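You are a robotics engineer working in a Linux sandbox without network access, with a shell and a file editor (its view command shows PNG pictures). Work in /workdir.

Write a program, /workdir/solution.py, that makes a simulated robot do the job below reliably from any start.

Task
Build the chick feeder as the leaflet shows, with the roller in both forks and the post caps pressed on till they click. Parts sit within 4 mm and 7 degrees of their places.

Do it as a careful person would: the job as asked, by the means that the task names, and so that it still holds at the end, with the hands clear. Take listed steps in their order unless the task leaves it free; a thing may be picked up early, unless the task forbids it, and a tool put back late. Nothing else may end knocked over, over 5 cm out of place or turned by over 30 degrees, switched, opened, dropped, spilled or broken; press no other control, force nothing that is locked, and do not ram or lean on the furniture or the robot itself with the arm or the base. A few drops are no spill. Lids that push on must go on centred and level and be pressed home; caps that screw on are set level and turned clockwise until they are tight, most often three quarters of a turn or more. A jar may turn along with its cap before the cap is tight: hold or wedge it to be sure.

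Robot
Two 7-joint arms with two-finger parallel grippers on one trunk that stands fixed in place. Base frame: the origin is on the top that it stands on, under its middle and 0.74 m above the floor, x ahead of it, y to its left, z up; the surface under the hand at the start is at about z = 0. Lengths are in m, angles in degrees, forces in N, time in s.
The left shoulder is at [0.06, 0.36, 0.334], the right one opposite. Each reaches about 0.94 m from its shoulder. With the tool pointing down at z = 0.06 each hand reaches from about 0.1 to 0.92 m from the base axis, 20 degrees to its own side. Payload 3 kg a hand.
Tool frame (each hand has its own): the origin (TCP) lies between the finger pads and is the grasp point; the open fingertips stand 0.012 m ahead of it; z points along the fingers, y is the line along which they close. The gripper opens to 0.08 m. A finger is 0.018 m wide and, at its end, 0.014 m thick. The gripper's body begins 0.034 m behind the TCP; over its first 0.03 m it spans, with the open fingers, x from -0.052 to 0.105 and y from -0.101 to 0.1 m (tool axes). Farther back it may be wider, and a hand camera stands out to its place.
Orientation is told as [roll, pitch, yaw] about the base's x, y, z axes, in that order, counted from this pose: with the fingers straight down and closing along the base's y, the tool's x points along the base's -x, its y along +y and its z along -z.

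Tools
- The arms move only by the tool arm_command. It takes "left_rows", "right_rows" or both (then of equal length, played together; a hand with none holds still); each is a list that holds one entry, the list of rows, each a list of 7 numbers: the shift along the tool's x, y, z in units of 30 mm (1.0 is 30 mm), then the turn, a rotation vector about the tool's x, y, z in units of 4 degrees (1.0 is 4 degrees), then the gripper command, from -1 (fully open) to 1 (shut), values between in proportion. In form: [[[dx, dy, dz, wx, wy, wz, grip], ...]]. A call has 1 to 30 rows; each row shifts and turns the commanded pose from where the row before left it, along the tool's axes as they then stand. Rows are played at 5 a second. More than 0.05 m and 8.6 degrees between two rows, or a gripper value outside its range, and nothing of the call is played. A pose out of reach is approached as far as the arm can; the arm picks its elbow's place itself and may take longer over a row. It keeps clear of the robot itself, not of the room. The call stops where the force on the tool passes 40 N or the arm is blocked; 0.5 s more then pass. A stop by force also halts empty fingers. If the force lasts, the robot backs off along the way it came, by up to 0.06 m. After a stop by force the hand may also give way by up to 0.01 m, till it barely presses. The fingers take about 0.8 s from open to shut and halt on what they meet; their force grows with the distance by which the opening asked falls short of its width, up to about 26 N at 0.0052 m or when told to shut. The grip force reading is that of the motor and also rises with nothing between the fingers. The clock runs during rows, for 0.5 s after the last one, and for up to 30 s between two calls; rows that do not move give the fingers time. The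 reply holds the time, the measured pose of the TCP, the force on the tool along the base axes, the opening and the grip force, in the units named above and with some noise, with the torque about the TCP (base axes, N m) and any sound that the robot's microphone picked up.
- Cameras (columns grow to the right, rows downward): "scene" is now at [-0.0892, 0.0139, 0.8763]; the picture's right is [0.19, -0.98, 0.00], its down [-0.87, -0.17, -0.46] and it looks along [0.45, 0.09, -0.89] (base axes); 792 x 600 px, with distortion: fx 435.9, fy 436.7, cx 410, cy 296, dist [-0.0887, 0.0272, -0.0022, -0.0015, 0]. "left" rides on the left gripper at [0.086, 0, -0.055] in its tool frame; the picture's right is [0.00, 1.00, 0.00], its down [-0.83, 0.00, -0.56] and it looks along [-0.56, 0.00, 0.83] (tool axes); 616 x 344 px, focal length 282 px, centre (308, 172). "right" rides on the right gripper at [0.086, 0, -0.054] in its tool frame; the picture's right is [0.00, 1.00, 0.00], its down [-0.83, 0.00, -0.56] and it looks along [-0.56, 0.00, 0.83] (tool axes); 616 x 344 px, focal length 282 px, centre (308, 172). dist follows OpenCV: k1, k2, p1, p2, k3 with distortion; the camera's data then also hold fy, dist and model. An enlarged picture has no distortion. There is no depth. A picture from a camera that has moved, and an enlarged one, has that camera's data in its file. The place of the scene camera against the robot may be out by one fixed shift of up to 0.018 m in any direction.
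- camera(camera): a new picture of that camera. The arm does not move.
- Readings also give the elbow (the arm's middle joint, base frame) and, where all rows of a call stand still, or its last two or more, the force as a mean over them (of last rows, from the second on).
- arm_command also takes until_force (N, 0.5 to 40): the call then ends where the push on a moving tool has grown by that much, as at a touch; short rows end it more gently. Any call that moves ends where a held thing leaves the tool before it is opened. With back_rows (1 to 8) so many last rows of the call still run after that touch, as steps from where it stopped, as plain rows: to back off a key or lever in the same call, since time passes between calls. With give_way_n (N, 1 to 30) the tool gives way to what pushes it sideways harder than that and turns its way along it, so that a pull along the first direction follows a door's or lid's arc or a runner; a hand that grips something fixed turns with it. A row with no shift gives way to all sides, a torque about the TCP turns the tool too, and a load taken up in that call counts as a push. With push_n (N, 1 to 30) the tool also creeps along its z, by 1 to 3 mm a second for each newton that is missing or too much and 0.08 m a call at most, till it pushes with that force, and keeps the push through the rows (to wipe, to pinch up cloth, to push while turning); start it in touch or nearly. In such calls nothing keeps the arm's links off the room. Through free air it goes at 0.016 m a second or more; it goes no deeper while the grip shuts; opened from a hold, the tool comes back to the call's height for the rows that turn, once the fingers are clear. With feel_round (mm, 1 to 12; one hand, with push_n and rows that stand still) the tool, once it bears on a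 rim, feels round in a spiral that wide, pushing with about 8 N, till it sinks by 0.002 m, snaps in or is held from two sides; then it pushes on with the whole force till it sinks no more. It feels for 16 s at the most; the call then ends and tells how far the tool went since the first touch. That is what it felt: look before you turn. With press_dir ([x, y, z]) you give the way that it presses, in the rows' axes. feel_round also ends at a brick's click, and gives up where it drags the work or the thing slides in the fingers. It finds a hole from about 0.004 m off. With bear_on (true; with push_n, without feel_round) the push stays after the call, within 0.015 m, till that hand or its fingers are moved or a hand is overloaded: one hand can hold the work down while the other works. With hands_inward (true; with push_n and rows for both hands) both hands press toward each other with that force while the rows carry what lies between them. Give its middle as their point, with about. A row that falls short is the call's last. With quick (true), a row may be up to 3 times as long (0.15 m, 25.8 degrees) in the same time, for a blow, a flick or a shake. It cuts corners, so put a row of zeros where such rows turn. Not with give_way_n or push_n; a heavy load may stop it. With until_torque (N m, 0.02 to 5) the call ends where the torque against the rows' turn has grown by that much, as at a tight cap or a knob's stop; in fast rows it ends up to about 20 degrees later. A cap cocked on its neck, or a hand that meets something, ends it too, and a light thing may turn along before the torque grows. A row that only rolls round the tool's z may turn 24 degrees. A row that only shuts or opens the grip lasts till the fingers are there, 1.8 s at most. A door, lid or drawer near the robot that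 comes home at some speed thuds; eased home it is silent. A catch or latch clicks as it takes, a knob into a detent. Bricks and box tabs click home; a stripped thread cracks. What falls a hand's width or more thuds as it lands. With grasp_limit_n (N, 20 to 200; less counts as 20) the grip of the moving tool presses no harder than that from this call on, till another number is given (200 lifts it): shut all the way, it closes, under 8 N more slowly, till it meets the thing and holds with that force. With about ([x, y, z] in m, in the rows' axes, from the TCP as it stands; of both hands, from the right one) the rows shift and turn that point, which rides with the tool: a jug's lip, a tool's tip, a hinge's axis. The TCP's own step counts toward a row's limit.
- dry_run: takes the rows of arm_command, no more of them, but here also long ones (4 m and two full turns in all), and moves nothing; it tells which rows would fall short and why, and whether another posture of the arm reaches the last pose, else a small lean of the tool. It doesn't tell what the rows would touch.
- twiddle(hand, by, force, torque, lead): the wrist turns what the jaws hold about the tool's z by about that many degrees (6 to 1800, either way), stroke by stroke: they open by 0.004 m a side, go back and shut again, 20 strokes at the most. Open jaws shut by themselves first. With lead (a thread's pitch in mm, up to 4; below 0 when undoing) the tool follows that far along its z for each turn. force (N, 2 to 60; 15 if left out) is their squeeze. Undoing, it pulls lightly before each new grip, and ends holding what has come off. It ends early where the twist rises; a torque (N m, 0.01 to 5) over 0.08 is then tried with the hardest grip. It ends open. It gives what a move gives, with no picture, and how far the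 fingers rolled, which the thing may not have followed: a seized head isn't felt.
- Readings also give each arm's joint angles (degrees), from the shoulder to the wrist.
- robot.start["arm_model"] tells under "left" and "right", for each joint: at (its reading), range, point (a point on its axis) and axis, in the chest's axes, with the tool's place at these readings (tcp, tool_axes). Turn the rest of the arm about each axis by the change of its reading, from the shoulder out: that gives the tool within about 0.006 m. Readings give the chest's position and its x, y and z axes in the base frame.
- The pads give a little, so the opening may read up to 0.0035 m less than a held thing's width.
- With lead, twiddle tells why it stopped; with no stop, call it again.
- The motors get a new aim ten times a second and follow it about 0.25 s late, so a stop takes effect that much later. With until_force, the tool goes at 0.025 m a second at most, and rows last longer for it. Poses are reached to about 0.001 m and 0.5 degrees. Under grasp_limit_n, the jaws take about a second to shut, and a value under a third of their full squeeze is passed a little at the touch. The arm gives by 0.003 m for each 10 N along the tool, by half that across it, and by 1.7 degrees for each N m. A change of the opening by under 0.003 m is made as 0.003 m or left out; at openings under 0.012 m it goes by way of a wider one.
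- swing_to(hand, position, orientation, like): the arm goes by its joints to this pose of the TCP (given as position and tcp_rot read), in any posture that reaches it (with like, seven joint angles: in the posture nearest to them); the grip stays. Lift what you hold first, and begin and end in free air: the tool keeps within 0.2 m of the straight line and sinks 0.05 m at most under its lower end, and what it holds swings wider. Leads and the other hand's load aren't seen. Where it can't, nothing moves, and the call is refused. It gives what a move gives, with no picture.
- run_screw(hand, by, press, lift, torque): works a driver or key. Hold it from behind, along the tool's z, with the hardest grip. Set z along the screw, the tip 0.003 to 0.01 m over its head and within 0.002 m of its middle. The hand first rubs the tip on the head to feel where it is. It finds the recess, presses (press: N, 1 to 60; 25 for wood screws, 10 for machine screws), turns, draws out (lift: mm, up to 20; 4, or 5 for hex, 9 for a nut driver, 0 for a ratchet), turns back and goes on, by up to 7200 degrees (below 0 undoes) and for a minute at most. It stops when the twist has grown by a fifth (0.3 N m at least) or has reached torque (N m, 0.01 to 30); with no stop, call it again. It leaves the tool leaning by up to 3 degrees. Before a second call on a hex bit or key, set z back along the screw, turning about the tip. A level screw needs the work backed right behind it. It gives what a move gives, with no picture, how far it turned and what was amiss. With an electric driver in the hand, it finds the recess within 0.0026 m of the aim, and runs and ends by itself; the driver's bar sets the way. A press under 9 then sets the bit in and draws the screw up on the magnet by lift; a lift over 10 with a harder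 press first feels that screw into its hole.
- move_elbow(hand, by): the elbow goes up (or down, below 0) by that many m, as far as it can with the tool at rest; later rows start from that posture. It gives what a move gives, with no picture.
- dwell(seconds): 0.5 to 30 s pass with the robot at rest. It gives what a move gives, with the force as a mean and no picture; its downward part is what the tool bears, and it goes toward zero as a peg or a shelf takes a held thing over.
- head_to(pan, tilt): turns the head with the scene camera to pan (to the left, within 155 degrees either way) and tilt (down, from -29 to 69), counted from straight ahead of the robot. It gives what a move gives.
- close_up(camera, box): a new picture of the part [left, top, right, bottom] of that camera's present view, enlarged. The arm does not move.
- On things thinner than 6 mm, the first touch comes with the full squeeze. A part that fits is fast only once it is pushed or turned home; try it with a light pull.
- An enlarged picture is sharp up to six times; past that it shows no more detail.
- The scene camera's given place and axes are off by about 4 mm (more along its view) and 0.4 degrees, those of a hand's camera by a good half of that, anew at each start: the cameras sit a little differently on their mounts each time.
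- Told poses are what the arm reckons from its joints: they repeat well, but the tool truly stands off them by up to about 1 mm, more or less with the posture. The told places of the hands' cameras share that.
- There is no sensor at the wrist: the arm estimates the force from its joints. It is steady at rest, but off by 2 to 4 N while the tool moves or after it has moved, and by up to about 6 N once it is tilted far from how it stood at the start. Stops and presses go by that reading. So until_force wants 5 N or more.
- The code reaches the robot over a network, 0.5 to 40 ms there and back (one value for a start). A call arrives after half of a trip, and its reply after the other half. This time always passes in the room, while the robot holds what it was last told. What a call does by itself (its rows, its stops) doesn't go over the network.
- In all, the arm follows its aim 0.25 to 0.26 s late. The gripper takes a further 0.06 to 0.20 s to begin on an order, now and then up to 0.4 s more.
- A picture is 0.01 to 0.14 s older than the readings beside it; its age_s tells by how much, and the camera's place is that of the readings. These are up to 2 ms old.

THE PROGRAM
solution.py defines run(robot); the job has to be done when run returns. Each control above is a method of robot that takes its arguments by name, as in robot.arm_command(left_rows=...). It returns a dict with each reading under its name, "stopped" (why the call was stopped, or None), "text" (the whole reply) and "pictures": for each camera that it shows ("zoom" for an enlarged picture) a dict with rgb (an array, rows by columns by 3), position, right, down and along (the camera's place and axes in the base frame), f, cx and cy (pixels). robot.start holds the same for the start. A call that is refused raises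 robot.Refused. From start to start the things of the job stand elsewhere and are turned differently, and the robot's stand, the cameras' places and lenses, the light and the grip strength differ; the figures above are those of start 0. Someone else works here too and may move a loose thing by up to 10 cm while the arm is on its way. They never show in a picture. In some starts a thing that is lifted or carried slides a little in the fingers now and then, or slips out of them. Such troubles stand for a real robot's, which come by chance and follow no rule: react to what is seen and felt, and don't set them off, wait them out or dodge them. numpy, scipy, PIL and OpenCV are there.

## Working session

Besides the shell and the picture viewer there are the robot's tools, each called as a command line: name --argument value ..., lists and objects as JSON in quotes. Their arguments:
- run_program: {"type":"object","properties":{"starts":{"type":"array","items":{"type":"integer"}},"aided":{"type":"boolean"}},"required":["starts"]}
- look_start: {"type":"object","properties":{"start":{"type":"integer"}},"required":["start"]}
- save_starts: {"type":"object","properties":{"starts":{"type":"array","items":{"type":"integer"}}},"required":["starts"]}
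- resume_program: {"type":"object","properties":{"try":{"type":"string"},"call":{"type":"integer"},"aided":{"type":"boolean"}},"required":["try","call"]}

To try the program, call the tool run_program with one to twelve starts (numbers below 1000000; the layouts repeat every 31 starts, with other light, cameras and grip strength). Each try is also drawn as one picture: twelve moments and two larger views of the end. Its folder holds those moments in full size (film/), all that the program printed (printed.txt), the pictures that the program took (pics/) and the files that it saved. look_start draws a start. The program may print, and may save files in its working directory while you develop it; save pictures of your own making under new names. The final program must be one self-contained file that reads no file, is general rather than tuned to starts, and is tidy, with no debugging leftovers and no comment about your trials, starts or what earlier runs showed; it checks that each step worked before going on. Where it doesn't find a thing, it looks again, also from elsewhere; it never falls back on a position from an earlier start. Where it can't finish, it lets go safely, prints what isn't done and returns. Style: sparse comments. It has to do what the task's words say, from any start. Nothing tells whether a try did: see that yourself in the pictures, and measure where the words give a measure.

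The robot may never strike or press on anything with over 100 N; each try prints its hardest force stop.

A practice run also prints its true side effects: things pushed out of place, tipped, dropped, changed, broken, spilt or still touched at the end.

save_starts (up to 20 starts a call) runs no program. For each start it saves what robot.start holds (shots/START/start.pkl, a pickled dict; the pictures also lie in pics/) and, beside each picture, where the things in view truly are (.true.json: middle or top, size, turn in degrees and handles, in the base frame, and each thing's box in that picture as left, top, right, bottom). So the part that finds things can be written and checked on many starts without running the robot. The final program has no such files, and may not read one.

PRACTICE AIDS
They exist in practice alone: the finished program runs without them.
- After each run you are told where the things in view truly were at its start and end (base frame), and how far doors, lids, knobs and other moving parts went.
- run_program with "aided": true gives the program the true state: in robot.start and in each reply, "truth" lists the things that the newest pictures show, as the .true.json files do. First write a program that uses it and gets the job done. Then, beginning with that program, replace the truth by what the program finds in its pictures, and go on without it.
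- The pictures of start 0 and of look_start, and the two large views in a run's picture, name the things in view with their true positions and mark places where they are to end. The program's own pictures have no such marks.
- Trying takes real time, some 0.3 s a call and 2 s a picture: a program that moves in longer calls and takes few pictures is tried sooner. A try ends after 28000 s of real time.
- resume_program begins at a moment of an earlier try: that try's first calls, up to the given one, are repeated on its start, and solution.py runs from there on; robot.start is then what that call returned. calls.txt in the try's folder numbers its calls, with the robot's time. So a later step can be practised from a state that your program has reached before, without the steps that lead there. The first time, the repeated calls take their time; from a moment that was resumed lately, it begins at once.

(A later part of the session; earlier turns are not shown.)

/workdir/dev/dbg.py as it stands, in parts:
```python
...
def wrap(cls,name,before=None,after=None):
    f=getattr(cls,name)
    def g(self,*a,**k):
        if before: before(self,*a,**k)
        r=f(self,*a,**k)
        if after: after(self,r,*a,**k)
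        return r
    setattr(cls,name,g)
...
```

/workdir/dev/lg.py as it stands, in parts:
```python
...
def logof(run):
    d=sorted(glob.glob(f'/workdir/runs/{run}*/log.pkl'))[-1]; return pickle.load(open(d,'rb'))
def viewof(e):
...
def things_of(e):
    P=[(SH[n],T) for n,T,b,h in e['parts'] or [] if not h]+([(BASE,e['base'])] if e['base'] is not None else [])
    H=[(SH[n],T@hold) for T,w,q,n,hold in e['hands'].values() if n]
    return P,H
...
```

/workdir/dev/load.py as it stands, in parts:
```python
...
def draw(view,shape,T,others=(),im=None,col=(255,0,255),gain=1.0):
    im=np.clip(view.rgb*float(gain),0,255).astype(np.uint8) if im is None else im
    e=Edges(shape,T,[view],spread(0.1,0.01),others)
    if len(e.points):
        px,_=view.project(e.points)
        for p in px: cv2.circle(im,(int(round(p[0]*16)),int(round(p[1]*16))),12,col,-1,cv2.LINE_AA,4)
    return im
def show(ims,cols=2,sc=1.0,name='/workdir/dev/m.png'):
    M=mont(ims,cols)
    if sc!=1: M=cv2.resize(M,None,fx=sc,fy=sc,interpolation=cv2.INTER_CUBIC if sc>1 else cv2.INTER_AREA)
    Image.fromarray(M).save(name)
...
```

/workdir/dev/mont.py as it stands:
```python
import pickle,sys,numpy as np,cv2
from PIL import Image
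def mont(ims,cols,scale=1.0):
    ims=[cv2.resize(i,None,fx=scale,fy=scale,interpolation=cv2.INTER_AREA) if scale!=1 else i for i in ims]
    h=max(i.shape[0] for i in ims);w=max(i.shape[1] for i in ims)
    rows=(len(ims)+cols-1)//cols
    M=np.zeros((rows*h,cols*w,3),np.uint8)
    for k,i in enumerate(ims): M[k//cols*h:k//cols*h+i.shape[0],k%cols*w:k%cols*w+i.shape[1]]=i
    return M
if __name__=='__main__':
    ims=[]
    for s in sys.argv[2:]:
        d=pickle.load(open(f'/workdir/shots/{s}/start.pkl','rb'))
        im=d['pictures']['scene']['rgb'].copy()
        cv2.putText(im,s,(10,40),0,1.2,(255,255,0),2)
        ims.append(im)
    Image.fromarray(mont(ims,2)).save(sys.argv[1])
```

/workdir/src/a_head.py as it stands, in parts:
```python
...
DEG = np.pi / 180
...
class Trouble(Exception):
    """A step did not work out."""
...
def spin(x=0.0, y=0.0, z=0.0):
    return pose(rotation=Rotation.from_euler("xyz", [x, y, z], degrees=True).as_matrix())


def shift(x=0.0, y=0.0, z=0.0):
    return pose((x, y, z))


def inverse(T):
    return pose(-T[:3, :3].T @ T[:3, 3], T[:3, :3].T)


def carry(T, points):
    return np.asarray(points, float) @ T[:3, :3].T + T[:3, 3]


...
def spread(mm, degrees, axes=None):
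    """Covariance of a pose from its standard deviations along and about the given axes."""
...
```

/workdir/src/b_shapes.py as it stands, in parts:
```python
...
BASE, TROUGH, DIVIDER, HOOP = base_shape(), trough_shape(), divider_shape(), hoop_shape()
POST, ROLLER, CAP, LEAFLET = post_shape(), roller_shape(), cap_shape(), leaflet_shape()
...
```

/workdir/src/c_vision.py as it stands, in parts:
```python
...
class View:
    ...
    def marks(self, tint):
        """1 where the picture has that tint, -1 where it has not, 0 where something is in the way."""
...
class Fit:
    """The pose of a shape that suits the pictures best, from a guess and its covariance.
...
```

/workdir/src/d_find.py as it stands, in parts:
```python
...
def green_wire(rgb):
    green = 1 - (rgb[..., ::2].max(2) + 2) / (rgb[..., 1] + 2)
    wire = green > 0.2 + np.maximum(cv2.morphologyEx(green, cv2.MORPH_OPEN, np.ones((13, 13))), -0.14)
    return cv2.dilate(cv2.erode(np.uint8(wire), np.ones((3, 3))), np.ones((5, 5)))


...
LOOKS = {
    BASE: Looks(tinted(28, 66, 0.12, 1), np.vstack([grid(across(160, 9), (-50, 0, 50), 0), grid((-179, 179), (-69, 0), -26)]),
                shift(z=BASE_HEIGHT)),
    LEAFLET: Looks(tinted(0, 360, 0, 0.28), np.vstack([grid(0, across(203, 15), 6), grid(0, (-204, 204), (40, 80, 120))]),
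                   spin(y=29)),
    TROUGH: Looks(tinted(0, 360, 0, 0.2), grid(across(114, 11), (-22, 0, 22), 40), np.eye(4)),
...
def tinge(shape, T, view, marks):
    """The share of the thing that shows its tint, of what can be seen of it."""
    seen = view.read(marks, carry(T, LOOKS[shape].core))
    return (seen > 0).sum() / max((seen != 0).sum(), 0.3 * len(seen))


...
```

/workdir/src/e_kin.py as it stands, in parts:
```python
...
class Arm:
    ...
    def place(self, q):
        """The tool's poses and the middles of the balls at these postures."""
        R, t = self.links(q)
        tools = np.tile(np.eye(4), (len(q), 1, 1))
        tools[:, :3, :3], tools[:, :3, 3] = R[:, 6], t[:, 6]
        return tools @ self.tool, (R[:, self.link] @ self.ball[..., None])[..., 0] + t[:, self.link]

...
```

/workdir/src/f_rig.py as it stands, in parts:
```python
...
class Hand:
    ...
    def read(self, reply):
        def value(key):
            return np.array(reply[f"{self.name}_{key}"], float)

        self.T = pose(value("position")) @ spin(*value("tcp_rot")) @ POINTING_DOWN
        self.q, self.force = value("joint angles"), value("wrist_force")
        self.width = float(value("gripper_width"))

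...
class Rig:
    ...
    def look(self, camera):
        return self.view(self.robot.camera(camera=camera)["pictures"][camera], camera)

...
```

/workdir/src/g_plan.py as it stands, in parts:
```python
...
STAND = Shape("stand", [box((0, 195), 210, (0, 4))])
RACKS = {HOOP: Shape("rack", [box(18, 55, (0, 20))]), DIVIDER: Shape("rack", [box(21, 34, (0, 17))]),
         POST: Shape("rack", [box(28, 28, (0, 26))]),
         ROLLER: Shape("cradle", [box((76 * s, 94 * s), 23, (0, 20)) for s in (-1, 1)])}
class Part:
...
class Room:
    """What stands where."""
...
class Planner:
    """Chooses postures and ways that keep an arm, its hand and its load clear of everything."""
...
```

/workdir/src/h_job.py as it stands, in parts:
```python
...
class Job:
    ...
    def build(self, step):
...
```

```bash
cd /workdir && cat src/h_job.py dev/dbg.py dev/lg.py dev/build.sh
```

```text
# ---------------------------------------------------------------- the job

class Moved(Trouble):
    """The part is no longer where it was seen."""


class Step:
    """A part's place on the base in mm, and how far above that place it starts to go in."""

    def __init__(self, shape, x, z, entry):
        self.shape, self.place, self.entry = shape, shift(x * MM, 0, z * MM), entry * MM
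        self.part = None


def leaflet_steps():
    return ([Step(TROUGH, 0, -7, 7)] + [Step(DIVIDER, x, -4, 37) for x in DIVIDER_AT]
            + [Step(HOOP, x, -22, 22) for x in HOOP_AT] + [Step(POST, x, -24, 24) for x in POST_AT]
            + [Step(ROLLER, 0, 98, 36)] + [Step(CAP, x, 110, 11) for x in POST_AT])


def nearest_twin(shape, T, like):
    return min((T @ twin for twin in shape.twins), key=lambda option: apart(option, like)[1])


def heading_of(T):
    return np.arctan2(T[1, 0], T[0, 0]) / DEG


class Job:
    def __init__(self, robot):
        self.rig, self.steps = Rig(robot), leaflet_steps()
        self.room = self.planner = None
        self.banned = set()

    # ---- getting about

    def travel(self, hand, T, q):
        route = self.planner.route(hand, q)
        if route is None:
            raise Trouble(f"there is no clear way for the {hand.name} arm")
        for via in route:
            tools = hand.arm.place(np.linspace(hand.q, via, 9))[0][:, :3, 3]
            bow = np.linalg.norm(tools - np.linspace(tools[0], tools[-1], 9), axis=1).max()
            if bow > 0.15 or tools[:, 2].min() < min(tools[0, 2], tools[-1, 2]) - 0.035:
                middle = (hand.q + via) / 2
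                self.rig.swing(hand, hand.arm.place(middle[None])[0][0], middle)
            self.rig.swing(hand, T if via is route[-1] else hand.arm.place(via[None])[0][0], via)

    def park(self, *hands):
        for hand in hands:
            if apart(hand.T, hand.park[0])[0] > 0.02:
                self.travel(hand, *hand.park)

    def peek(self, hands, point, distance, headings):
        """A picture of the point from a hand's camera, or None where no hand gets there."""
        found = self.planner.vantage(hands, point, distance, headings)
        if found is None:
            return None
        hand, T, q = found
        try:
            self.travel(hand, T, q)
        except Trouble:
            return None
        return self.rig.look(hand.name)

    # ---- finding things

    def survey(self):
        rig = self.rig
        for hand in rig.hands:
            rig.glide(hand, raised(hand.T, max(0.0, 0.45 - hand.T[2, 3])), step=0.04)
            rig.swing(hand, *hand.park)
        for pan, tilt in ((0, 62), (12, 58), (-12, 58)):
            rig.robot.head_to(pan=pan, tilt=tilt)
            view = rig.overview()
            self.room = Room(rig.trunk, *table_top(view))
            bases = find(BASE, view, self.room.on_table)
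            if bases:
                break
        else:
            raise Trouble("the base was not found")
        self.planner, self.room.base = Planner(rig, self.room), bases[0].T
        view.balance = rig.balance["scene"] = colour_balance(view, self.room.base)
        for fit in find(LEAFLET, view, self.room.on_table):
            self.room.fixed += [(LEAFLET, fit.T), (STAND, fit.T @ spin(y=-29))]
        self.spot(view)
        self.calibrate(view, bases[0])
        self.search()

    def calibrate(self, overview, fit):
        """Both hands look at the bare base from several sides, which tells how each camera sits."""
        rig, room = self.rig, self.room
        rig.mounts.add(overview, fit)
        for hand in rig.hands:
            seen = 0
            for distance, heading in ((0.26, 90), (0.2, 0), (0.2, 180), (0.3, 270)):
                headings = heading + heading_of(room.base) % 180 - 90 + np.array([0, 20, -20, 40, -40])
                view = self.peek([hand], room.base[:3, 3], distance, headings)
                if view is None:
                    continue
                doubt = spread(3, 0.5) if seen else spread((10, 10, 8), (0.5, 0.5, 1))
                fit = Fit(BASE, room.base if seen or hand is rig.hands[0] else rig.mounts.base, doubt, [view],
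                          [t for t in room.things() if t[0] not in (BASE, JIG)], tries=300)
                if fit.support > 0.55:
                    rig.mounts.add(view, fit)
                    rig.balance.setdefault(hand.name, colour_balance(view, fit.T))
                    seen += 1
                    self.settle(rig.mounts.base)
            if not seen:
                raise Trouble(f"the {hand.name} camera did not see the base")
            self.park(hand)

    def settle(self, base):
        """Moves all that the head has seen along with the base, to where the hands see it."""
        room = self.room
        change = shift(*(base - room.base)[:2, 3]) @ pose(room.base[:3, 3]) @ spin(
            z=heading_of(base) - heading_of(room.base)) @ pose(-room.base[:3, 3])
        room.base, room.fixed = base, [(shape, change @ T) for shape, T in room.fixed]
        for part in room.parts:
            part.T = change @ part.T

    def missing(self, shape):
        return sum(step.shape is shape for step in self.steps) - sum(p.shape is shape for p in self.room.parts)

    def spot(self, view, allowed=None):
        """Takes note of the missing parts that the picture shows."""
        room = self.room
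        view.blockers += [(shape, T) for shape, T in room.fixed if shape is LEAFLET]
        for shape in GRASPS:
            if self.missing(shape):
                for fit in find(shape, view, allowed or room.on_table, room.things(), self.missing(shape)):
                    room.parts.append(Part(shape, fit.T))
                    if shape in RACKS and shape is not ROLLER:
                        room.fixed.append((RACKS[shape], pose((*fit.T[:2, 3], 0)) @ spin(z=heading_of(fit.T))))

    def search(self, near=None):
        """Looks for missing parts with the hands' cameras, first where the head cannot see."""
        room = self.room
        spots = grid(np.arange(40, 800, 45), np.arange(-900, 900, 45), 10)
        spots = spots[room.on_table(spots) & (Solids(room.bounds + room.fixed).distance(spots) > 0.01)]
        worth = np.where(Solids(self.rig.head.blockers + room.things()).hide(self.rig.head.eye, spots), 1.0, 0.02)
        worth *= np.where(spots[:, 0] < 0.55, 1.0, 0.1)
        if near is not None:
            worth += 5 * (np.linalg.norm(spots - near, axis=1) < 0.15)
        for _ in range(24):
            if not any(self.missing(shape) for shape in GRASPS):
                return
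            close = cdist(spots, spots) < 0.12
            best = (close @ worth + 0.1 * worth).argmax()
            view = self.peek(self.rig.hands, spots[best], 0.3, np.random.default_rng(best).permutation(12) * 30)
            worth[close[best]] *= 0.5
            if view is not None:
                self.spot(view)
                pixels, depth = view.project(spots)
                hidden = Solids(view.blockers + room.things()).hide(view.eye, spots)
                worth[view.shows(pixels, 25) & (depth < 0.42) & ~hidden] *= 0.02

    def sight(self, part, views, doubt):
        """Measures a loose part again; the last picture has to show it."""
        shape, others = part.shape, self.room.things(part)
        lean = 2.0 if shape is HOOP else 0.3
        radius = np.hypot(*shape.half[:2]) / MM
        cov = spread((doubt, doubt, 1.0), (lean, lean, min(doubt / radius / DEG, 6.0)))
        fit = Fit(shape, part.T, cov, views, others)
        if fit.supports[-1] > 0.3 and tinge(shape, fit.T, views[-1], views[-1].marks(LOOKS[shape].tint)) > 0.6:
            part.T = fit.T
            return
        self.room.parts.remove(part)
        self.lost = part.middle
        raise Moved(f"the {shape.name} has been moved")

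    # ---- picking up

    def pick(self, plan):
        rig, (_, part, hand, grasp, _) = self.rig, plan
        self.park(rig.other(hand))
        found = self.planner.approach(hand, part.T @ grasp.T, grasp.opening, self.room.solids(), rig.other(hand).body())
        if found is None:
            raise Trouble(f"the {part.shape.name} cannot be reached")
        _, way, q = found
        rig.jaws(hand, grasp.opening)
        self.travel(hand, raised(part.T @ grasp.T, HOVER, way), q)
        planned, views = part.T, [rig.look(hand.name)]
        self.sight(part, views, 3.0)
        if self.planner.hand_gap(part.T @ grasp.T, grasp.opening, self.room.solids()) < -1.5 * MM:
            raise Moved(f"the {part.shape.name} lies otherwise than it seemed")
        self.way = way
        rig.go(hand, raised(part.T @ grasp.T, 0.035, way))
        views.append(rig.look(hand.name))
        self.sight(part, views, 1.5)
        rig.trim(hand, raised(part.T @ grasp.T, 0.035, way))
        if rig.glide(hand, raised(hand.aim, -0.035, way), step=0.004, until_force=7):
            raise Trouble(f"the fingers met something beside the {part.shape.name}")
        views.append(rig.look(hand.name))
        self.sight(part, views, 1.0)
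        rig.trim(hand, part.T @ grasp.T)
        rig.jaws(hand, 0)
        if not -3.5 * MM < hand.width - grasp.width < 2.5 * MM:
            raise Trouble(f"the {part.shape.name} was not gripped well")
        hand.part, hand.held_width, part.held = part, hand.width, True
        hand.hold = inverse(hand.T) @ part.T @ grasp.T @ inverse(grasp.shut)
        lift = 0.03 if part.shape in RACKS else 0.008
        if rig.glide(hand, raised(hand.aim, lift), step=0.006):
            raise Trouble(f"the {part.shape.name} does not come up")
        rig.go(hand, raised(hand.aim, HOVER - lift, way))

    # ---- putting in

    def seat(self, step, like=None):
        """Where the step's part belongs, judged by the part that takes it."""
        T = self.room.base @ step.place
        taker = {DIVIDER: TROUGH, CAP: POST}.get(step.shape)
        takers = [s for s in self.steps if s.shape is taker and s.part]
        if takers:
            other = min(takers, key=lambda s: apart(s.place, step.place)[0])
            stands = nearest_twin(taker, other.part.T, self.room.base)
            T = stands @ inverse(other.place) @ step.place
        return T if like is None else nearest_twin(step.shape, T, like)

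    def measure(self, hand, step):
        """Looks at the held part and at its place from the hand and from the head."""
        rig, room, shape = self.rig, self.room, step.shape
        T = hand.T @ hand.hold
        wrist = rig.look(hand.name)
        head = rig.close_up(np.vstack([carry(T, shape.corners), carry(room.base, BASE.corners)]))
        others = [t for t in room.things() if t[0] not in (BASE, JIG)] + [(shape, T)]
        was = room.base
        room.base = Fit(BASE, was, spread((0.7, 0.7, 0.2), (0.05, 0.05, 0.15)), [wrist], others, tries=30).T
        fit = Fit(BASE, room.base, spread(1.0, 0.1), [head], others, tries=30)
        head.T = room.base @ inverse(fit.T) @ head.T
        for other in self.steps:
            if other.part:
                other.part.T = room.base @ inverse(was) @ other.part.T
                if (shape, other.shape) in ((DIVIDER, TROUGH), (CAP, POST), (ROLLER, POST)):
                    cov = spread((0.4, 0.4, 0.2), (0.05, 0.05, 0.2) if other.shape is TROUGH else 0.5)
                    other.part.T = Fit(other.shape, other.part.T, cov, [wrist, head],
                                       room.things(other.part) + [(shape, T)], tries=30).T
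        arm = lever(T[:3, 3] - hand.T[:3, 3])
        for slip in (1, 4):
            cov = spread((1.5 * slip, 0.4, 1.5 * slip), (4.0 if shape is HOOP else 0.4, 2.0 * slip, 0.5), hand.T)
            fit = Fit(shape, T, arm @ cov @ arm.T, [wrist, head], room.things())
            if fit.support > 0.4:
                hand.hold = inverse(hand.T) @ fit.T
                return fit
        raise Trouble(f"the {shape.name} cannot be made out in the fingers")

    def align(self, hand, step, height, aside=(0, 0)):
        """Brings the held part over its place, that far above where it starts to go in."""
        seat = self.seat(step, hand.T @ hand.hold)
        target = shift(*aside, step.entry + height) @ seat @ inverse(hand.hold)
        if step.shape is HOOP:
            tips = carry(target, hand.hold[:3, 3])
            target = target @ spin(x=-Rotation.from_matrix(inverse(self.upright)[:3, :3] @ target[:3, :3]).as_rotvec()[0] / DEG)
            target = shift(*tips - carry(target, hand.hold[:3, 3])) @ target
        if apart(hand.T, target)[0] > 3 * MM:
            self.rig.go(hand, target, step=0.012)
        self.rig.trim(hand, target, hand.hold[:3, 3])

    def height(self, hand, step):
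        return (hand.T @ hand.hold)[2, 3] - self.seat(step)[2, 3]

    def lower(self, hand, step, to, force=6):
        """Lowers the held part to that height above its place. Tells whether it touched on the way."""
        down = self.height(hand, step) - to
        return bool(self.rig.glide(hand, raised(hand.aim, -down), step=0.0012, until_force=force))

    def insert(self, hand, step):
        rig = self.rig
        for attempt in range(6):
            self.measure(hand, step)
            self.align(hand, step, 3 * MM)
            self.measure(hand, step)
            self.align(hand, step, 3 * MM)
            self.lower(hand, step, step.entry - 6 * MM)
            if step.shape in (TROUGH, DIVIDER) and self.height(hand, step) > step.entry - 4 * MM:
                rig.feel(hand, push_n=10, feel_round=3)
            if self.height(hand, step) < step.entry - 3.5 * MM:
                self.lower(hand, step, -3 * MM, force=10)
                if step.shape is CAP:
                    rig.heard = ""
                    rig.glide(hand, raised(hand.aim, -12 * MM), step=0.001, until_force=24)
                self.measure(hand, step)
                if self.height(hand, step) < (5 if step.shape is CAP else 2.5) * MM:
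                    return
            rig.glide(hand, raised(hand.aim, step.entry + 6 * MM - self.height(hand, step)), step=0.005)
        raise Trouble(f"the {step.shape.name} does not go in")

    def let_go(self, hand, height=0.06):
        part, hand.part = hand.part, None
        part.T, part.held = hand.T @ hand.hold, False
        self.rig.jaws(hand, hand.held_width + 14 * MM)
        self.rig.go(hand, raised(hand.aim, height), step=0.015)
        return part

    def carry_to(self, hand, seat, height):
        found = self.planner.approach(hand, seat @ inverse(hand.hold), hand.width + 12 * MM, self.room.solids(),
                                      self.rig.other(hand).body(), height)
        if found is None:
            raise Trouble(f"the {hand.part.shape.name} cannot be brought to its place")
        self.travel(hand, raised(seat @ inverse(hand.hold), height, found[1]), found[2])

    def seats(self, step):
        return [self.seat(step) @ twin for twin in step.shape.twins if twin[2, 2] > 0]

    def build(self, step):
        parts = sorted(self.room.loose(step.shape), key=lambda p: np.linalg.norm(p.middle - self.seat(step)[:3, 3]))
        plans = [self.planner.plan(part, self.seats(step), step.entry + 0.04, banned=self.banned) for part in parts[:2]]
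        plan = min(filter(None, plans), key=lambda p: p.cost, default=None)
        if plan is None:
            raise Trouble(f"no way was found to take the {step.shape.name}")
        self.plan, hand = plan, plan.hand
        self.pick(plan)
        self.carry_to(hand, plan.seat, step.entry + 0.04)
        self.upright = hand.T
        self.insert(hand, step)
        part = self.let_go(hand)
        fit = Fit(step.shape, self.seat(step, part.T), spread(1.0, 2.0 if step.shape is HOOP else 0.5),
                  [self.rig.look(hand.name)], self.room.things(part))
        part.T, part.built, step.part = fit.T, True, part

    def work(self):
        self.survey()
        for step in self.steps:
            self.build(step)
        self.park(*self.rig.hands)


def run(robot):
    Job(robot).work()


import pickle,time,traceback
LOG=[]; TXT=open('log.txt','w'); STATE={}
def say(*a): print(*a,file=TXT,flush=True)
def f3(v,k=1000,n=1): return '['+' '.join('%.*f'%(n,x*k) for x in v)+']'
def fT(T): return f3(T[:3,3])+f3(Rotation.from_matrix(T[:3,:3]).as_euler('xyz',degrees=True),1)
def fd(A,B): d=offset(A,B); return f3(d[:3],1000,2)+f3(d[3:],1/DEG,2)
class Spy:
    def __init__(s,robot): s.r=robot; s.start=robot.start; s.Refused=robot.Refused; s.n=0; s.t=0
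    def __getattr__(s,name):
        f=getattr(s.r,name)
        def call(**kw):
            s.n+=1
            try: r=f(**kw)
            except s.r.Refused as e: say('  #%d REFUSED'%s.n,name,kw if name!='arm_command' else '',e); raise
            s.t=r.get('time_s',s.t); job=STATE['job']
            if name in('camera','close_up'):
                p=list(r['pictures'].values())[0]; q=dict(p); q['jpg']=cv2.imencode('.png',q.pop('rgb'),[cv2.IMWRITE_PNG_COMPRESSION,1])[1]
                LOG.append(dict(q,cam=kw['camera'],tag=STATE.get('tag',''),truth=r.get('truth'),call=s.n,mend=dict(job.rig.mounts.mend),balance=dict(job.rig.balance),
                    hands={h.name:(h.T.copy(),h.width,h.q,h.part and h.part.shape.name,h.hold) for h in job.rig.hands},
                    base=job.room and job.room.base,parts=job.room and [(p.shape.name,p.T,p.built,p.held) for p in job.room.parts]))
                STATE['truth']=r.get('truth')
            elif name in('arm_command','swing_to'):
                h=kw.get('hand') or ('left' if 'left_rows' in kw else 'right'); opt={k:v for k,v in kw.items() if not k.endswith('rows') and k not in('hand','position','orientation','like','press_dir')}
                ex=[l for l in r['text'].split('\n') if not l.startswith(('left_','right_','chest','head','time_s','stopped','right joints','left joints','truth'))]
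                if name=='swing_to':
                    d=np.abs(np.array(r[h+'_joint angles'])-kw['like']).max()
                    if d>8: ex.append('posture off %.0f: %s vs %s'%(d,r[h+'_joint angles'],np.round(kw['like'])))
                if r['stopped'] or opt or ex: say('  #%d t=%.0f %s %s'%(s.n,s.t,name[:5],h[0]),opt,f3(r[h+'_position']),'F',r[h+'_wrist_force'],'w',r[h+'_gripper_width'],(r['stopped'] or '')[:100],str(ex)[:260] if ex else '')
            return r
        return call
def wrap(cls,name,before=None,after=None):
    f=getattr(cls,name)
    def g(self,*a,**k):
        if before: before(self,*a,**k)
        r=f(self,*a,**k)
        if after: after(self,r,*a,**k)
        return r
    setattr(cls,name,g)
def tag(t): STATE['tag']=t
def true_of(shape,T):
    names={'trough':'feed trough','hoop':'wire hoop','divider':'trough divider','post':'forked post','roller':'guard roller','cap':'post cap','base':'feeder base'}
    c=carry(T,shape.middle); xs=[x for x in STATE.get('truth') or [] if x['name']==names[shape.name]]
    if not xs: return ''
    x=min(xs,key=lambda x:np.linalg.norm(x['centre']-c)); return 'err%s tilt %s'%(f3(c-x['centre']),x['tilt'])
def plan_text(pl):
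    g=pl.grasp; return '%s %s cost %.1f tool %s part %s'%(pl.part.shape.name,pl.hand.name,pl.cost,fT(g.T@POINTING_DOWN),fT(pl.part.T))
wrap(Job,'pick',lambda j,pl:(tag('pick '+pl.part.shape.name),say('#%d t=%.0f PICK'%(j.rig.robot.n,j.rig.robot.t),plan_text(pl))),lambda j,r,pl:say('  held',f3([pl.hand.width]),'hold vs nominal',fd(inverse(pl.grasp.shut),pl.hand.hold)))
wrap(Job,'sight',lambda j,p,*a,**k:STATE.update(was=p.T),lambda j,r,p,*a,**k:say('  sight pic',len(LOG)-1,fd(STATE['was'],p.T),true_of(p.shape,p.T)))
def after_measure(j,fit,h,step,*a,**k):
    T=h.T@h.hold; say('  measure pic',len(LOG)-2,'sup',f3(fit.supports,1,2),'dhold',fd(h.T@STATE['was'],T),'vs seat',fd(j.seat(step,T),T),'dbase',f3(offset(STATE['b'],j.room.base)[:3],1000,2),true_of(step.shape,T))
wrap(Job,'measure',lambda j,h,step,*a,**k:(tag('measure '+step.shape.name),STATE.update(was=h.hold,b=j.room.base)),after_measure)
wrap(Job,'lower',None,lambda j,r,h,step,*a,**k:say('  lower ->%.1f (entry %.0f)'%(j.height(h,step)*1000,step.entry*1000),r))
wrap(Job,'build',None,lambda j,r,step:step.part and say('  BUILT',step.shape.name,fd(j.seat(step,step.part.T),step.part.T),true_of(step.shape,step.part.T)))
wrap(Job,'survey',None,lambda j,r:say('SURVEY t=%.0f base'%j.rig.robot.t,fT(j.room.base),[p.shape.name[0] for p in j.room.parts],{c:fT(m) for c,m in j.rig.mounts.mend.items()},[s[0][0] for s in j.rig.mounts.sightings]))
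_init=Trouble.__init__
def _ti(self,*a): _init(self,*a); say('  !!',type(self).__name__,*a)
Trouble.__init__=_ti
_Jinit=Job.__init__
def _ji(self,robot): STATE['job']=self; _Jinit(self,robot)
Job.__init__=_ji
_run=run
def run(robot):
    spy=Spy(robot); t=time.time()
    try: _run(spy)
    except Exception: say(traceback.format_exc()); print(traceback.format_exc()[-120:])
    finally:
        pickle.dump(LOG,open('log.pkl','wb')); say('END t=%.0f calls %d real %.0f cpu %.0f'%(spy.t,spy.n,time.time()-t,time.process_time()))
from truth import *
import sys
SH={s.name:s for s in (BASE,TROUGH,DIVIDER,HOOP,POST,ROLLER,CAP)}
_arms=None
def logof(run):
    d=sorted(glob.glob(f'/workdir/runs/{run}*/log.pkl'))[-1]; return pickle.load(open(d,'rb'))
def viewof(e):
    global _arms
    if _arms is None:
        st=start(0); chest=pose(st["chest position"], np.array(st["chest axes"]).T); _arms={n:Arm(st['arm_model'][n],chest) for n in HANDS}
    p=dict(e,rgb=cv2.imdecode(e['jpg'],1)); cam=e['cam']; B=[(MAST,np.eye(4))]+[(FOOT,shift(0.06,y)) for y in(-.36,.36)]
    for n,(T,w,q,_,_) in e['hands'].items():
        B+=hand_at(T,w,boom=cam!=n)
        if cam!=n: B+=[(KNUCKLE,shift(*b)) for b in _arms[n].place(q[None])[1][0]]
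    return View(p,cam,e['mend'][cam],B,e['balance'].get(cam,1.0))
def things_of(e):
    P=[(SH[n],T) for n,T,b,h in e['parts'] or [] if not h]+([(BASE,e['base'])] if e['base'] is not None else [])
    H=[(SH[n],T@hold) for T,w,q,n,hold in e['hands'].values() if n]
    return P,H
if __name__=='__main__':
    L=logof(sys.argv[1]); ims=[]; over=sys.argv[2][-1]=='o'
    for k in sys.argv[4:]:
        e=L[int(k)]; v=viewof(e); im=v.rgb.copy(); P,H=things_of(e)
        if over:
            for sh,T in P+H: im=draw(v,sh,T,[x for x in P+H if x[1] is not T],im,(255,255,0) if any(T is t for _,t in H) else (255,0,255))
        if im.shape[0]>400: im=cv2.resize(im,None,fx=400/im.shape[0],fy=400/im.shape[0],interpolation=cv2.INTER_AREA)
        cv2.putText(im,k+' '+e['tag'],(5,20),0,0.6,(255,255,0),1); ims.append(im)
    show(ims,int(sys.argv[2].rstrip('o')),float(sys.argv[3]))
#!/bin/sh
# build.sh [extra files...] : src + extras -> solution.py
cd /workdir && cat src/*.py "$@" > solution.py && python3 -m py_compile solution.py && rm -rf __pycache__
```

```bash
cd /workdir && cat runs/016_start0/log.txt | cut -c1-260; cat runs/016_start0/calls.txt | tail -8; cat runs/016_start0/printed.txt | tail; cat dev/truth.py dev/load.py
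```

```text
SURVEY t=52 base [385.2 90.0 38.0][0.0 0.0 89.9] ['t', 'd', 'd', 'h', 'h', 'h', 'h', 'h', 'p', 'p', 'r', 'c', 'c'] {'left': '[0.0 1.0 0.3][-0.1 -0.0 -0.0]', 'right': '[-0.7 -1.7 2.3][0.1 -0.1 -0.0]', 'scene': '[-1.5 0.1 3.3][0.2 -0.1 -0.4]'} ['s', 'l', 'l', 'l
#30 t=52 PICK trough right cost 0.5 tool [0.0 0.0 26.0][0.0 -0.0 0.0] part [217.8 78.4 -0.6][-0.2 -0.1 73.1]
  sight pic 15 [-0.96 -0.80 -0.23][0.03 0.16 -0.06] err[-0.2 -0.4 -0.8] tilt 0
  sight pic 16 [-0.13 -0.07 0.20][0.03 0.10 0.04] err[-0.3 -0.5 -0.6] tilt 0
  #37 t=60 arm_c r {'until_force': 7} [216.6 77.1 25.2] F [0.0, 0.3, -0.7] w 0.0741  
  sight pic 17 [-0.02 -0.20 0.23][-0.12 0.02 0.02] err[-0.3 -0.6 -0.4] tilt 0
  held [55.9] hold vs nominal [-0.28 0.05 -0.29][-0.15 0.05 -0.05]
  measure pic 18 sup [0.81 0.60] dhold [0.02 0.03 -0.35][-0.02 0.16 -0.23] vs seat [0.32 -0.24 46.22][-0.07 0.21 -0.38] dbase [0.00 0.00 0.00] err[0.6 -0.2 -0.8] tilt 0
  measure pic 20 sup [0.79 0.65] dhold [0.45 -0.02 -0.26][-0.12 0.03 0.26] vs seat [0.59 -0.26 9.99][-0.19 0.24 0.32] dbase [-0.53 0.00 -0.03] err[0.3 -0.1 -1.0] tilt 0
  #51 t=71 arm_c r {'until_force': 6} [383.8 90.1 63.5] F [0.9, 0.4, -2.7] w 0.0559 stopped in row 7 (right hand): the force on the tool changed by as much as was asked; the commanded  
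  lower ->6.2 (entry 7) True
  #52 t=75 arm_c r {'push_n': 10, 'feel_round': 3} [384.7 88.5 56.7] F [-1.0, -0.2, -3.6] w 0.0559 stopped in row 5 (right hand): it sank and bears again, or is held from two sides; the commanded pos ['the right tool went since the first touch: [0.0008, -0.001
  #53 t=76 arm_c r {'until_force': 10} [384.9 88.8 56.5] F [-1.9, -1.5, 1.4] w 0.0559  
  lower ->-0.8 (entry 7) False
  measure pic 22 sup [0.78 0.68] dhold [-0.30 0.25 0.27][-0.17 -0.11 -0.22] vs seat [-0.11 -0.57 -0.69][-0.05 0.14 0.10] dbase [0.50 -0.00 0.15] err[0.1 -0.5 -0.6] tilt 0
  BUILT trough [0.04 -0.79 -0.80][0.03 0.09 0.11] err[0.2 0.3 -0.7] tilt 0
#58 t=79 PICK divider left cost 0.9 tool [0.0 0.0 52.0][0.0 -0.0 -90.0] part [279.2 -149.6 4.3][0.0 0.0 89.7]
  sight pic 25 [0.46 0.56 -0.60][0.04 0.05 0.79] err[-0.3 1.0 -0.3] tilt 0
  sight pic 26 [-0.07 -0.18 -0.02][0.05 -0.05 -0.41] err[-0.4 0.8 -0.3] tilt 0
  #67 t=92 arm_c l {'until_force': 7} [279.1 -149.0 55.4] F [2.7, 1.9, 0.7] w 0.023  
  sight pic 27 [0.19 0.17 -0.24][0.06 -0.15 -0.15] err[-0.3 0.9 -0.5] tilt 0
  held [4.4] hold vs nominal [0.62 -0.22 -0.26][-0.02 0.18 -0.10]
  measure pic 28 sup [0.80 0.00] dhold [1.48 0.31 1.25][-0.14 0.04 -0.19] vs seat [1.48 0.25 78.03][-0.06 0.13 -0.12] dbase [0.52 0.26 0.08] err[1.1 0.3 0.4] tilt 0
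  measure pic 30 sup [0.79 0.00] dhold [0.17 0.47 -0.12][-0.01 0.03 -0.06] vs seat [0.22 0.16 39.97][-0.06 0.16 -0.32] dbase [-0.13 0.50 -0.06] err[0.8 0.7 0.4] tilt 0
  #81 t=103 arm_c l {'until_force': 6} [384.7 65.9 115.2] F [1.9, 1.8, 0.0] w 0.0044  
  lower ->31.2 (entry 37) False
  #82 t=110 arm_c l {'until_force': 10} [385.3 65.5 85.2] F [1.1, 0.7, 0.0] w 0.0044 stopped in row 29 (left hand): the force on the tool changed by as much as was asked; the commanded  
  lower ->1.2 (entry 37) True
  measure pic 32 sup [0.76 0.00] dhold [-0.07 0.09 -0.56][0.06 0.20 0.05] vs seat [1.21 -0.30 0.74][0.11 0.16 0.17] dbase [-0.09 -0.08 -0.15] err[1.6 0.3 0.0] tilt 0
  BUILT divider [-0.32 -0.00 -0.01][-0.05 -0.16 0.12] err[-0.1 0.7 -0.7] tilt 0
#87 t=112 PICK divider left cost 0.9 tool [0.0 0.0 52.0][0.0 -0.0 -90.0] part [279.6 -199.8 3.7][-0.0 0.0 90.0]
  sight pic 35 [0.07 0.61 -0.20][-0.01 0.01 0.42] err[-0.3 0.9 -0.5] tilt 0
  sight pic 36 [0.21 0.13 -0.36][0.00 0.00 0.01] err[-0.1 1.0 -0.9] tilt 0
  #93 t=119 arm_c l {'until_force': 7} [280.6 -198.7 55.1] F [0.1, 1.4, 0.3] w 0.0235  
  sight pic 37 [0.16 0.04 -0.19][0.03 -0.02 -0.21] err[0.1 1.0 -1.1] tilt 0
  held [4.6] hold vs nominal [0.31 -0.09 0.19][-0.12 0.08 -0.18]
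  measure pic 38 sup [0.83 0.00] dhold [2.72 0.43 0.53][-0.10 -1.88 -0.22] vs seat [3.42 0.99 76.97][-0.08 -2.10 -0.00] dbase [0.02 -0.11 0.14] err[1.6 0.4 -0.7] tilt 0
  measure pic 40 sup [0.82 0.00] dhold [-1.15 0.02 1.04][-0.04 1.94 -0.03] vs seat [-0.64 0.54 41.34][-0.03 1.73 0.15] dbase [-0.07 -0.07 -0.07] err[1.5 0.9 -0.3] tilt 2
  #112 t=135 arm_c l {'until_force': 6} [383.9 114.0 116.0] F [1.5, 0.9, 0.0] w 0.0046  
  lower ->32.0 (entry 37) False
  #113 t=141 arm_c l {'until_force': 10} [384.2 114.6 84.9] F [0.4, 0.7, 1.1] w 0.0046 stopped in row 30 (left hand): the force on the tool changed by as much as was asked; the commanded  
  lower ->0.9 (entry 37) True
  measure pic 42 sup [0.83 0.00] dhold [-0.10 0.10 -0.15][0.02 0.33 -0.07] vs seat [0.65 0.53 0.51][0.01 0.26 0.13] dbase [0.01 0.12 0.12] err[1.6 1.1 0.1] tilt 0
  BUILT divider [-0.47 0.40 -0.31][-0.08 -0.13 -0.03] err[0.3 1.0 -0.7] tilt 0
#118 t=144 PICK hoop left cost 0.3 tool [0.0 0.0 92.5][0.0 -0.0 90.0] part [417.4 -147.9 4.1][0.9 2.8 -90.0]
  sight pic 45 [0.60 2.01 0.01][0.45 0.02 0.01] err[2.2 1.4 -1.0] tilt 3
  sight pic 46 [0.10 0.25 0.24][0.07 0.09 0.25] err[2.4 1.6 -0.8] tilt 3
  #125 t=151 arm_c l {'until_force': 7} [416.4 -151.2 96.8] F [0.7, 3.1, 0.5] w 0.0225  
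  !! Moved the hoop has been moved
Traceback (most recent call last):
  File "solution.py", line 1604, in run
    try: _run(spy)
         ~~~~^^^^^
  File "solution.py", line 1538, in run
    Job(robot).work()
    ~~~~~~~~~~~~~~~^^
  File "solution.py", line 1533, in work
    self.build(step)
    ~~~~~~~~~~^^^^^^
  File "solution.py", line 1575, in g
    r=f(self,*a,**k)
  File "solution.py", line 1521, in build
    self.pick(plan)
    ~~~~~~~~~^^^^^^
  File "solution.py", line 1575, in g
    r=f(self,*a,**k)
  File "solution.py", line 1404, in pick
    self.sight(part, views, 1.0)
    ~~~~~~~~~~^^^^^^^^^^^^^^^^^^
  File "solution.py", line 1575, in g
    r=f(self,*a,**k)
  File "solution.py", line 1379, in sight
    raise Moved(f"the {shape.name} has been moved")
<run_path>.Moved: the hoop has been moved

END t=151 calls 126 real 128 cpu 18
119 144.8 s arm_command
120 146.8 s swing_to
121 146.8 s camera
122 148.2 s arm_command
123 148.2 s camera
124 149.0 s arm_command
125 151.3 s arm_command
126 151.3 s camera
solution.py:1169: RuntimeWarning: invalid value encountered in arccos
  lean = max(25, 10 + np.arccos(-arm.place(np.array([hand.q, goal]))[0][:, 2, 2]).max() / DEG)
.py", line 1379, in sight
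    raise Moved(f"the {shape.name} has been moved")
<run_path>.Moved: the hoop has been moved

from load import *
import json
def things(s):
    out={}
    for cam in ['scene','left','right']:
        for x in json.load(open(f'/workdir/shots/{s}/pics/000_{cam}.true.json'))['things']:
            out[(x['name'],tuple(x['centre']))]=x
    return list(out.values())
def placed(th):
    out=[]
    for x in th:
        c=x['centre'];n=x['name'];y=x['yaw']
        if n=='feeder base': out.append((BASE,pose((c[0],c[1],0.038))@spin(z=y)))
        if n=='feed trough': out.append((TROUGH,pose((c[0],c[1],c[2]-0.02))@spin(z=y)))
        if n=='wire hoop': out.append((HOOP,pose(c)@spin(z=90)@spin(y=-3)@shift(z=-0.047)))
        if n=='trough divider': out.append((DIVIDER,pose((c[0],c[1],c[2]-0.029))@spin(z=y)))
        if n=='forked post': out.append((POST,pose((c[0],c[1],c[2]-0.073))@spin(z=y)))
        if n=='guard roller': out.append((ROLLER,pose(c)@spin(z=y)))
        if n=='post cap': out.append((CAP,pose((c[0],c[1],c[2]-0.009))@spin(z=y)))
    if not any(s is BASE for s,_ in out):
        p=max((T for s,T in out if s is POST),key=lambda T:T[1,3]); out.append((BASE,pose((p[0,3]+0.01,p[1,3]-0.39,0.038))@spin(z=90)))
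    return out
def start(s): return pickle.load(open(f'/workdir/shots/{s}/start.pkl','rb'))
import glob,os,pickle,numpy as np,cv2
from PIL import Image
_src=sorted(glob.glob('/workdir/src/*.py'))
for _f in _src: exec(compile(open(_f).read(),_f,'exec'),globals())
from mont import mont
np.set_printoptions(precision=3,suppress=True,linewidth=170)
def draw(view,shape,T,others=(),im=None,col=(255,0,255),gain=1.0):
    im=np.clip(view.rgb*float(gain),0,255).astype(np.uint8) if im is None else im
    e=Edges(shape,T,[view],spread(0.1,0.01),others)
    if len(e.points):
        px,_=view.project(e.points)
        for p in px: cv2.circle(im,(int(round(p[0]*16)),int(round(p[1]*16))),12,col,-1,cv2.LINE_AA,4)
    return im
def show(ims,cols=2,sc=1.0,name='/workdir/dev/m.png'):
    M=mont(ims,cols)
    if sc!=1: M=cv2.resize(M,None,fx=sc,fy=sc,interpolation=cv2.INTER_CUBIC if sc>1 else cv2.INTER_AREA)
    Image.fromarray(M).save(name)
def fmt(T):
    return '%s %s'%(np.round(T[:3,3]*1000,2),np.round(Rotation.from_matrix(T[:3,:3]).as_euler('xyz',degrees=True),2))
def sd(C): return np.round(np.sqrt(np.diag(C))/np.r_[[MM]*3,[DEG]*3],2)
```

View /workdir/start0/pics/000_scene.png

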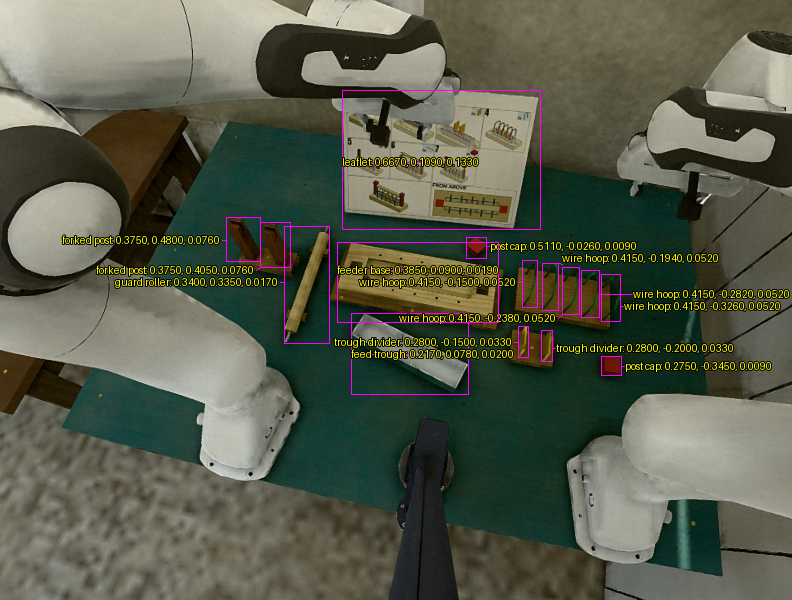

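```bash
cd /workdir/dev && cat > t16.py <<'E'
from lg import *
L=logof('016'); ims=[]
for k in (45,46,47):
    e=L[k]; v=viewof(e); P,H=things_of(e)
    m=v.marks(LOOKS[HOOP].tint); im=v.rgb.copy()
    part=min((T for s,T in P if s is HOOP),key=lambda T:np.linalg.norm(T[:3,3]-(0.417,-0.148,0)))
    others=[x for x in P if x[1] is not part]
    fit=Fit(HOOP,part,spread((1,1,1),(2,2,1.4)),[v],others)
    print(k,fit.support,tinge(HOOP,fit.T,v,m),fmt(fit.T))
    rgb=cv2.GaussianBlur(v.rgb.astype(np.float32),(0,0),.8)*np.float32(v.balance); g=1-(rgb[...,::2].max(2)+2)/(rgb[...,1]+2)
    print(np.round(v.read(g,carry(fit.T,LOOKS[HOOP].core)),2), v.read(m,carry(fit.T,LOOKS[HOOP].core)))
    im=draw(v,HOOP,fit.T,others,im,gain=1.5)
    ims+=[im,np.uint8(np.dstack([(m+1)*127]*3))]
show(ims,2,0.8)
E
python3 t16.py
```

```text
45 0.732116783043158 0.9565217391304348 [ 417.48 -146.47    4.08] [  0.68   3.   -90.35]
[0.55 0.58 0.55 0.55 0.59 0.54 0.64 0.56 0.34 0.29 0.55 0.5  0.45 0.58 0.57 0.57 0.58 0.58 0.47 0.47 0.55 0.45 0.53] [ 1  1  1  1  1  1  1  1  1 -1  1  1  1  1  1  1  1  1  1  1  1  1  1]
46 0.8326789199925938 1.0 [ 417.97 -145.7     4.24] [  0.82   3.31 -89.77]
[0.74 0.76 0.65 0.57 0.75 0.5  0.65 0.51 0.72 0.73 0.53 0.52 0.72 0.7  0.69 0.59 0.71 0.65 0.56 0.54 0.62 0.47 0.59] [1 1 1 1 1 1 1 1 1 1 1 1 1 1 1 1 1 1 1 1 1 1 1]
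47 0.7181334792988192 0.6086956521739131 [ 418.19 -145.33    4.15] [  0.64   3.48 -89.61]
[0.64 0.55 0.82 0.74 0.5  0.49 0.44 0.47 0.44 0.48 0.49 0.57 0.51 0.7  0.82 0.7  0.79 0.64 0.6  0.54 0.5  0.43 0.46] [ 1  1  1 -1  1 -1  1 -1 -1  1 -1 -1  1  1  1  1  1 -1  1  1 -1  1 -1]
```

View /workdir/dev/m.png

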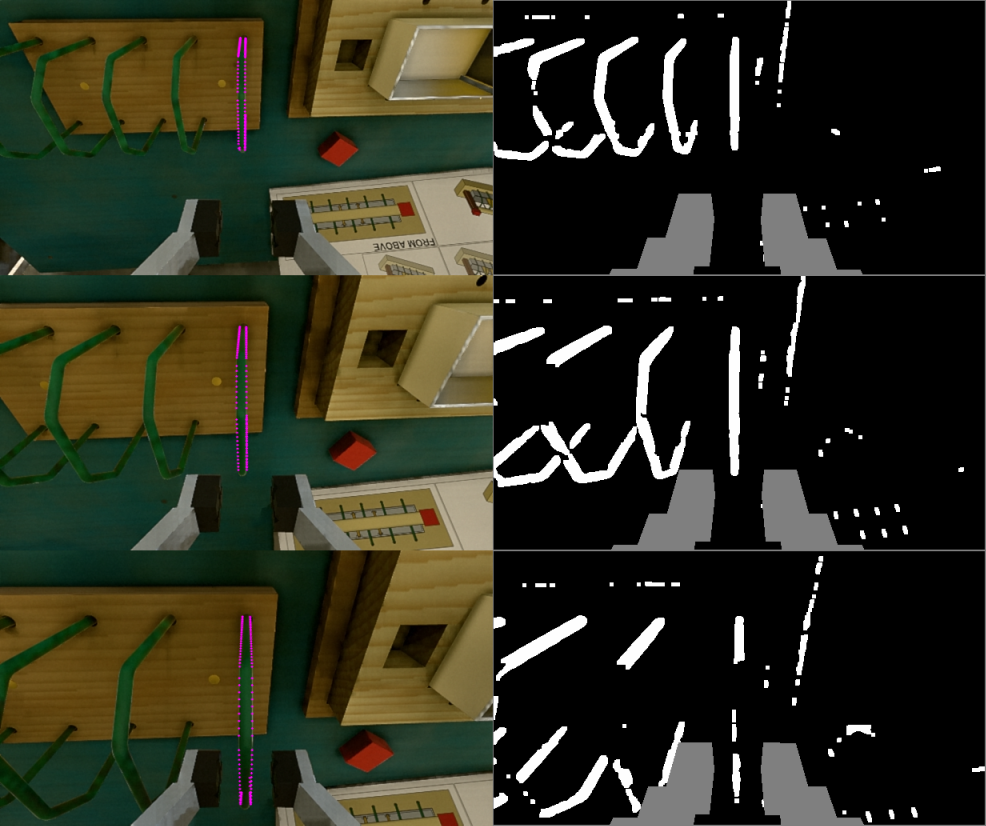

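```bash
cd /workdir && python3 - <<'E'
import re
p='src/d_find.py'; s=open(p).read()
s=s.replace("""    wire = green > 0.2 + np.maximum(cv2.morphologyEx(green, cv2.MORPH_OPEN, np.ones((13, 13))), -0.14)
""","""    wire = green > np.clip(0.2 + cv2.morphologyEx(green, cv2.MORPH_OPEN, np.ones((13, 13))), 0.06, 0.42)
""")
open(p,'w').write(s)
p='src/g_plan.py'; s=open(p).read()
s=s.replace("np.arccos(-arm.place(np.array([hand.q, goal]))[0][:, 2, 2]).max() / DEG)","np.arccos(np.clip(-arm.place(np.array([hand.q, goal]))[0][:, 2, 2], -1, 1)).max() / DEG)")
open(p,'w').write(s)
p='src/h_job.py'; s=open(p).read()
s=s.replace("""        if step.shape is HOOP:
            tips = carry(target, hand.hold[:3, 3])
            target = target @ spin(x=-Rotation.from_matrix(inverse(self.upright)[:3, :3] @ target[:3, :3]).as_rotvec()[0] / DEG)
            target = shift(*tips - carry(target, hand.hold[:3, 3])) @ target
""","")
s=s.replace("        self.upright = hand.T\n","").replace("        self.way = way\n","").replace("planned, views = part.T, [rig.look(hand.name)]","views = [rig.look(hand.name)]")
s=s.replace("""        for step in self.steps:
            self.build(step)
""","""        for step in self.steps:
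            if not step.part:
                self.build(step)
""")
open(p,'w').write(s)
p='dev/dbg.py'; s=open(p).read()
s=s.replace("_init=Trouble.__init__","""ALL={s.name:s for s in (BASE,TROUGH,DIVIDER,HOOP,POST,ROLLER,CAP,LEAFLET,STAND)}; ALL.update({'rack '+k.name:v for k,v in RACKS.items()}); NAME={v:k for k,v in ALL.items()}
def save_state(j):
    r=j.room; st=dict(low=r.low,high=r.high,base=r.base,fixed=[(NAME[s],T) for s,T in r.fixed],parts=[dict(vars(p),shape=p.shape.name) for p in r.parts],
        steps=[r.parts.index(s.part) if s.part else None for s in j.steps],mounts=vars(j.rig.mounts),balance=j.rig.balance,n=j.rig.robot.n,hands=[(h.aim,h.grip) for h in j.rig.hands])
    pickle.dump(st,open('state_%d.pkl'%j.rig.robot.n,'wb'))
def load_state(j,st):
    rig=j.rig; j.room=r=Room(rig.trunk,st['low'],st['high']); j.planner=Planner(rig,r); r.base=st['base']; r.fixed=[(ALL[n],T) for n,T in st['fixed']]
    for d in st['parts']:
        p=Part(ALL[d['shape']],d['T']); vars(p).update(d,shape=p.shape); r.parts.append(p)
    for s,i in zip(j.steps,st['steps']): s.part=None if i is None else r.parts[i]
    vars(rig.mounts).update(st['mounts']); rig.balance=st['balance']; rig.robot.n=st['n']
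    for h,(a,g) in zip(rig.hands,st['hands']): h.aim,h.grip=a,g
    rig.head=rig.look('scene')
wrap(Job,'build',lambda j,step:save_state(j))
_init=Trouble.__init__""")
open(p,'w').write(s)
E
cat > dev/res.sh <<'E'
#!/bin/sh
# res.sh RUN CALL [extras] : logging build that goes on from runs/RUN*/state_CALL.pkl
cd /workdir; f=$(ls runs/$1*/state_$2.pkl); shift; shift
python3 - "$f" > /tmp/blob.py <<'P'
import sys,base64
print("\nimport base64\nJob.survey=lambda j: load_state(j,pickle.loads(base64.b64decode(%r)))"%base64.b64encode(open(sys.argv[1],'rb').read()))
P
dev/build.sh dev/dbg.py /tmp/blob.py "$@"
E
chmod +x dev/res.sh; cat > dev/l.sh <<'E'
#!/bin/sh
# l.sh [from-pattern] : newest log
f=$(ls -d /workdir/runs/*/ | tail -1)log.txt
if [ -n "$1" ]; then sed -n "/$1/,\$p" $f; else cat $f; fi | sed 's/stopped in row \([0-9]*\) ([a-z]* hand): /R\1 /; s/the force on the tool changed by as much as was asked.*commanded */TOUCH/; s/arm_c //' | cut -c1-${W:-230}
E
chmod +x dev/l.sh; dev/build.sh dev/dbg.py
```

```text
(no output)
```

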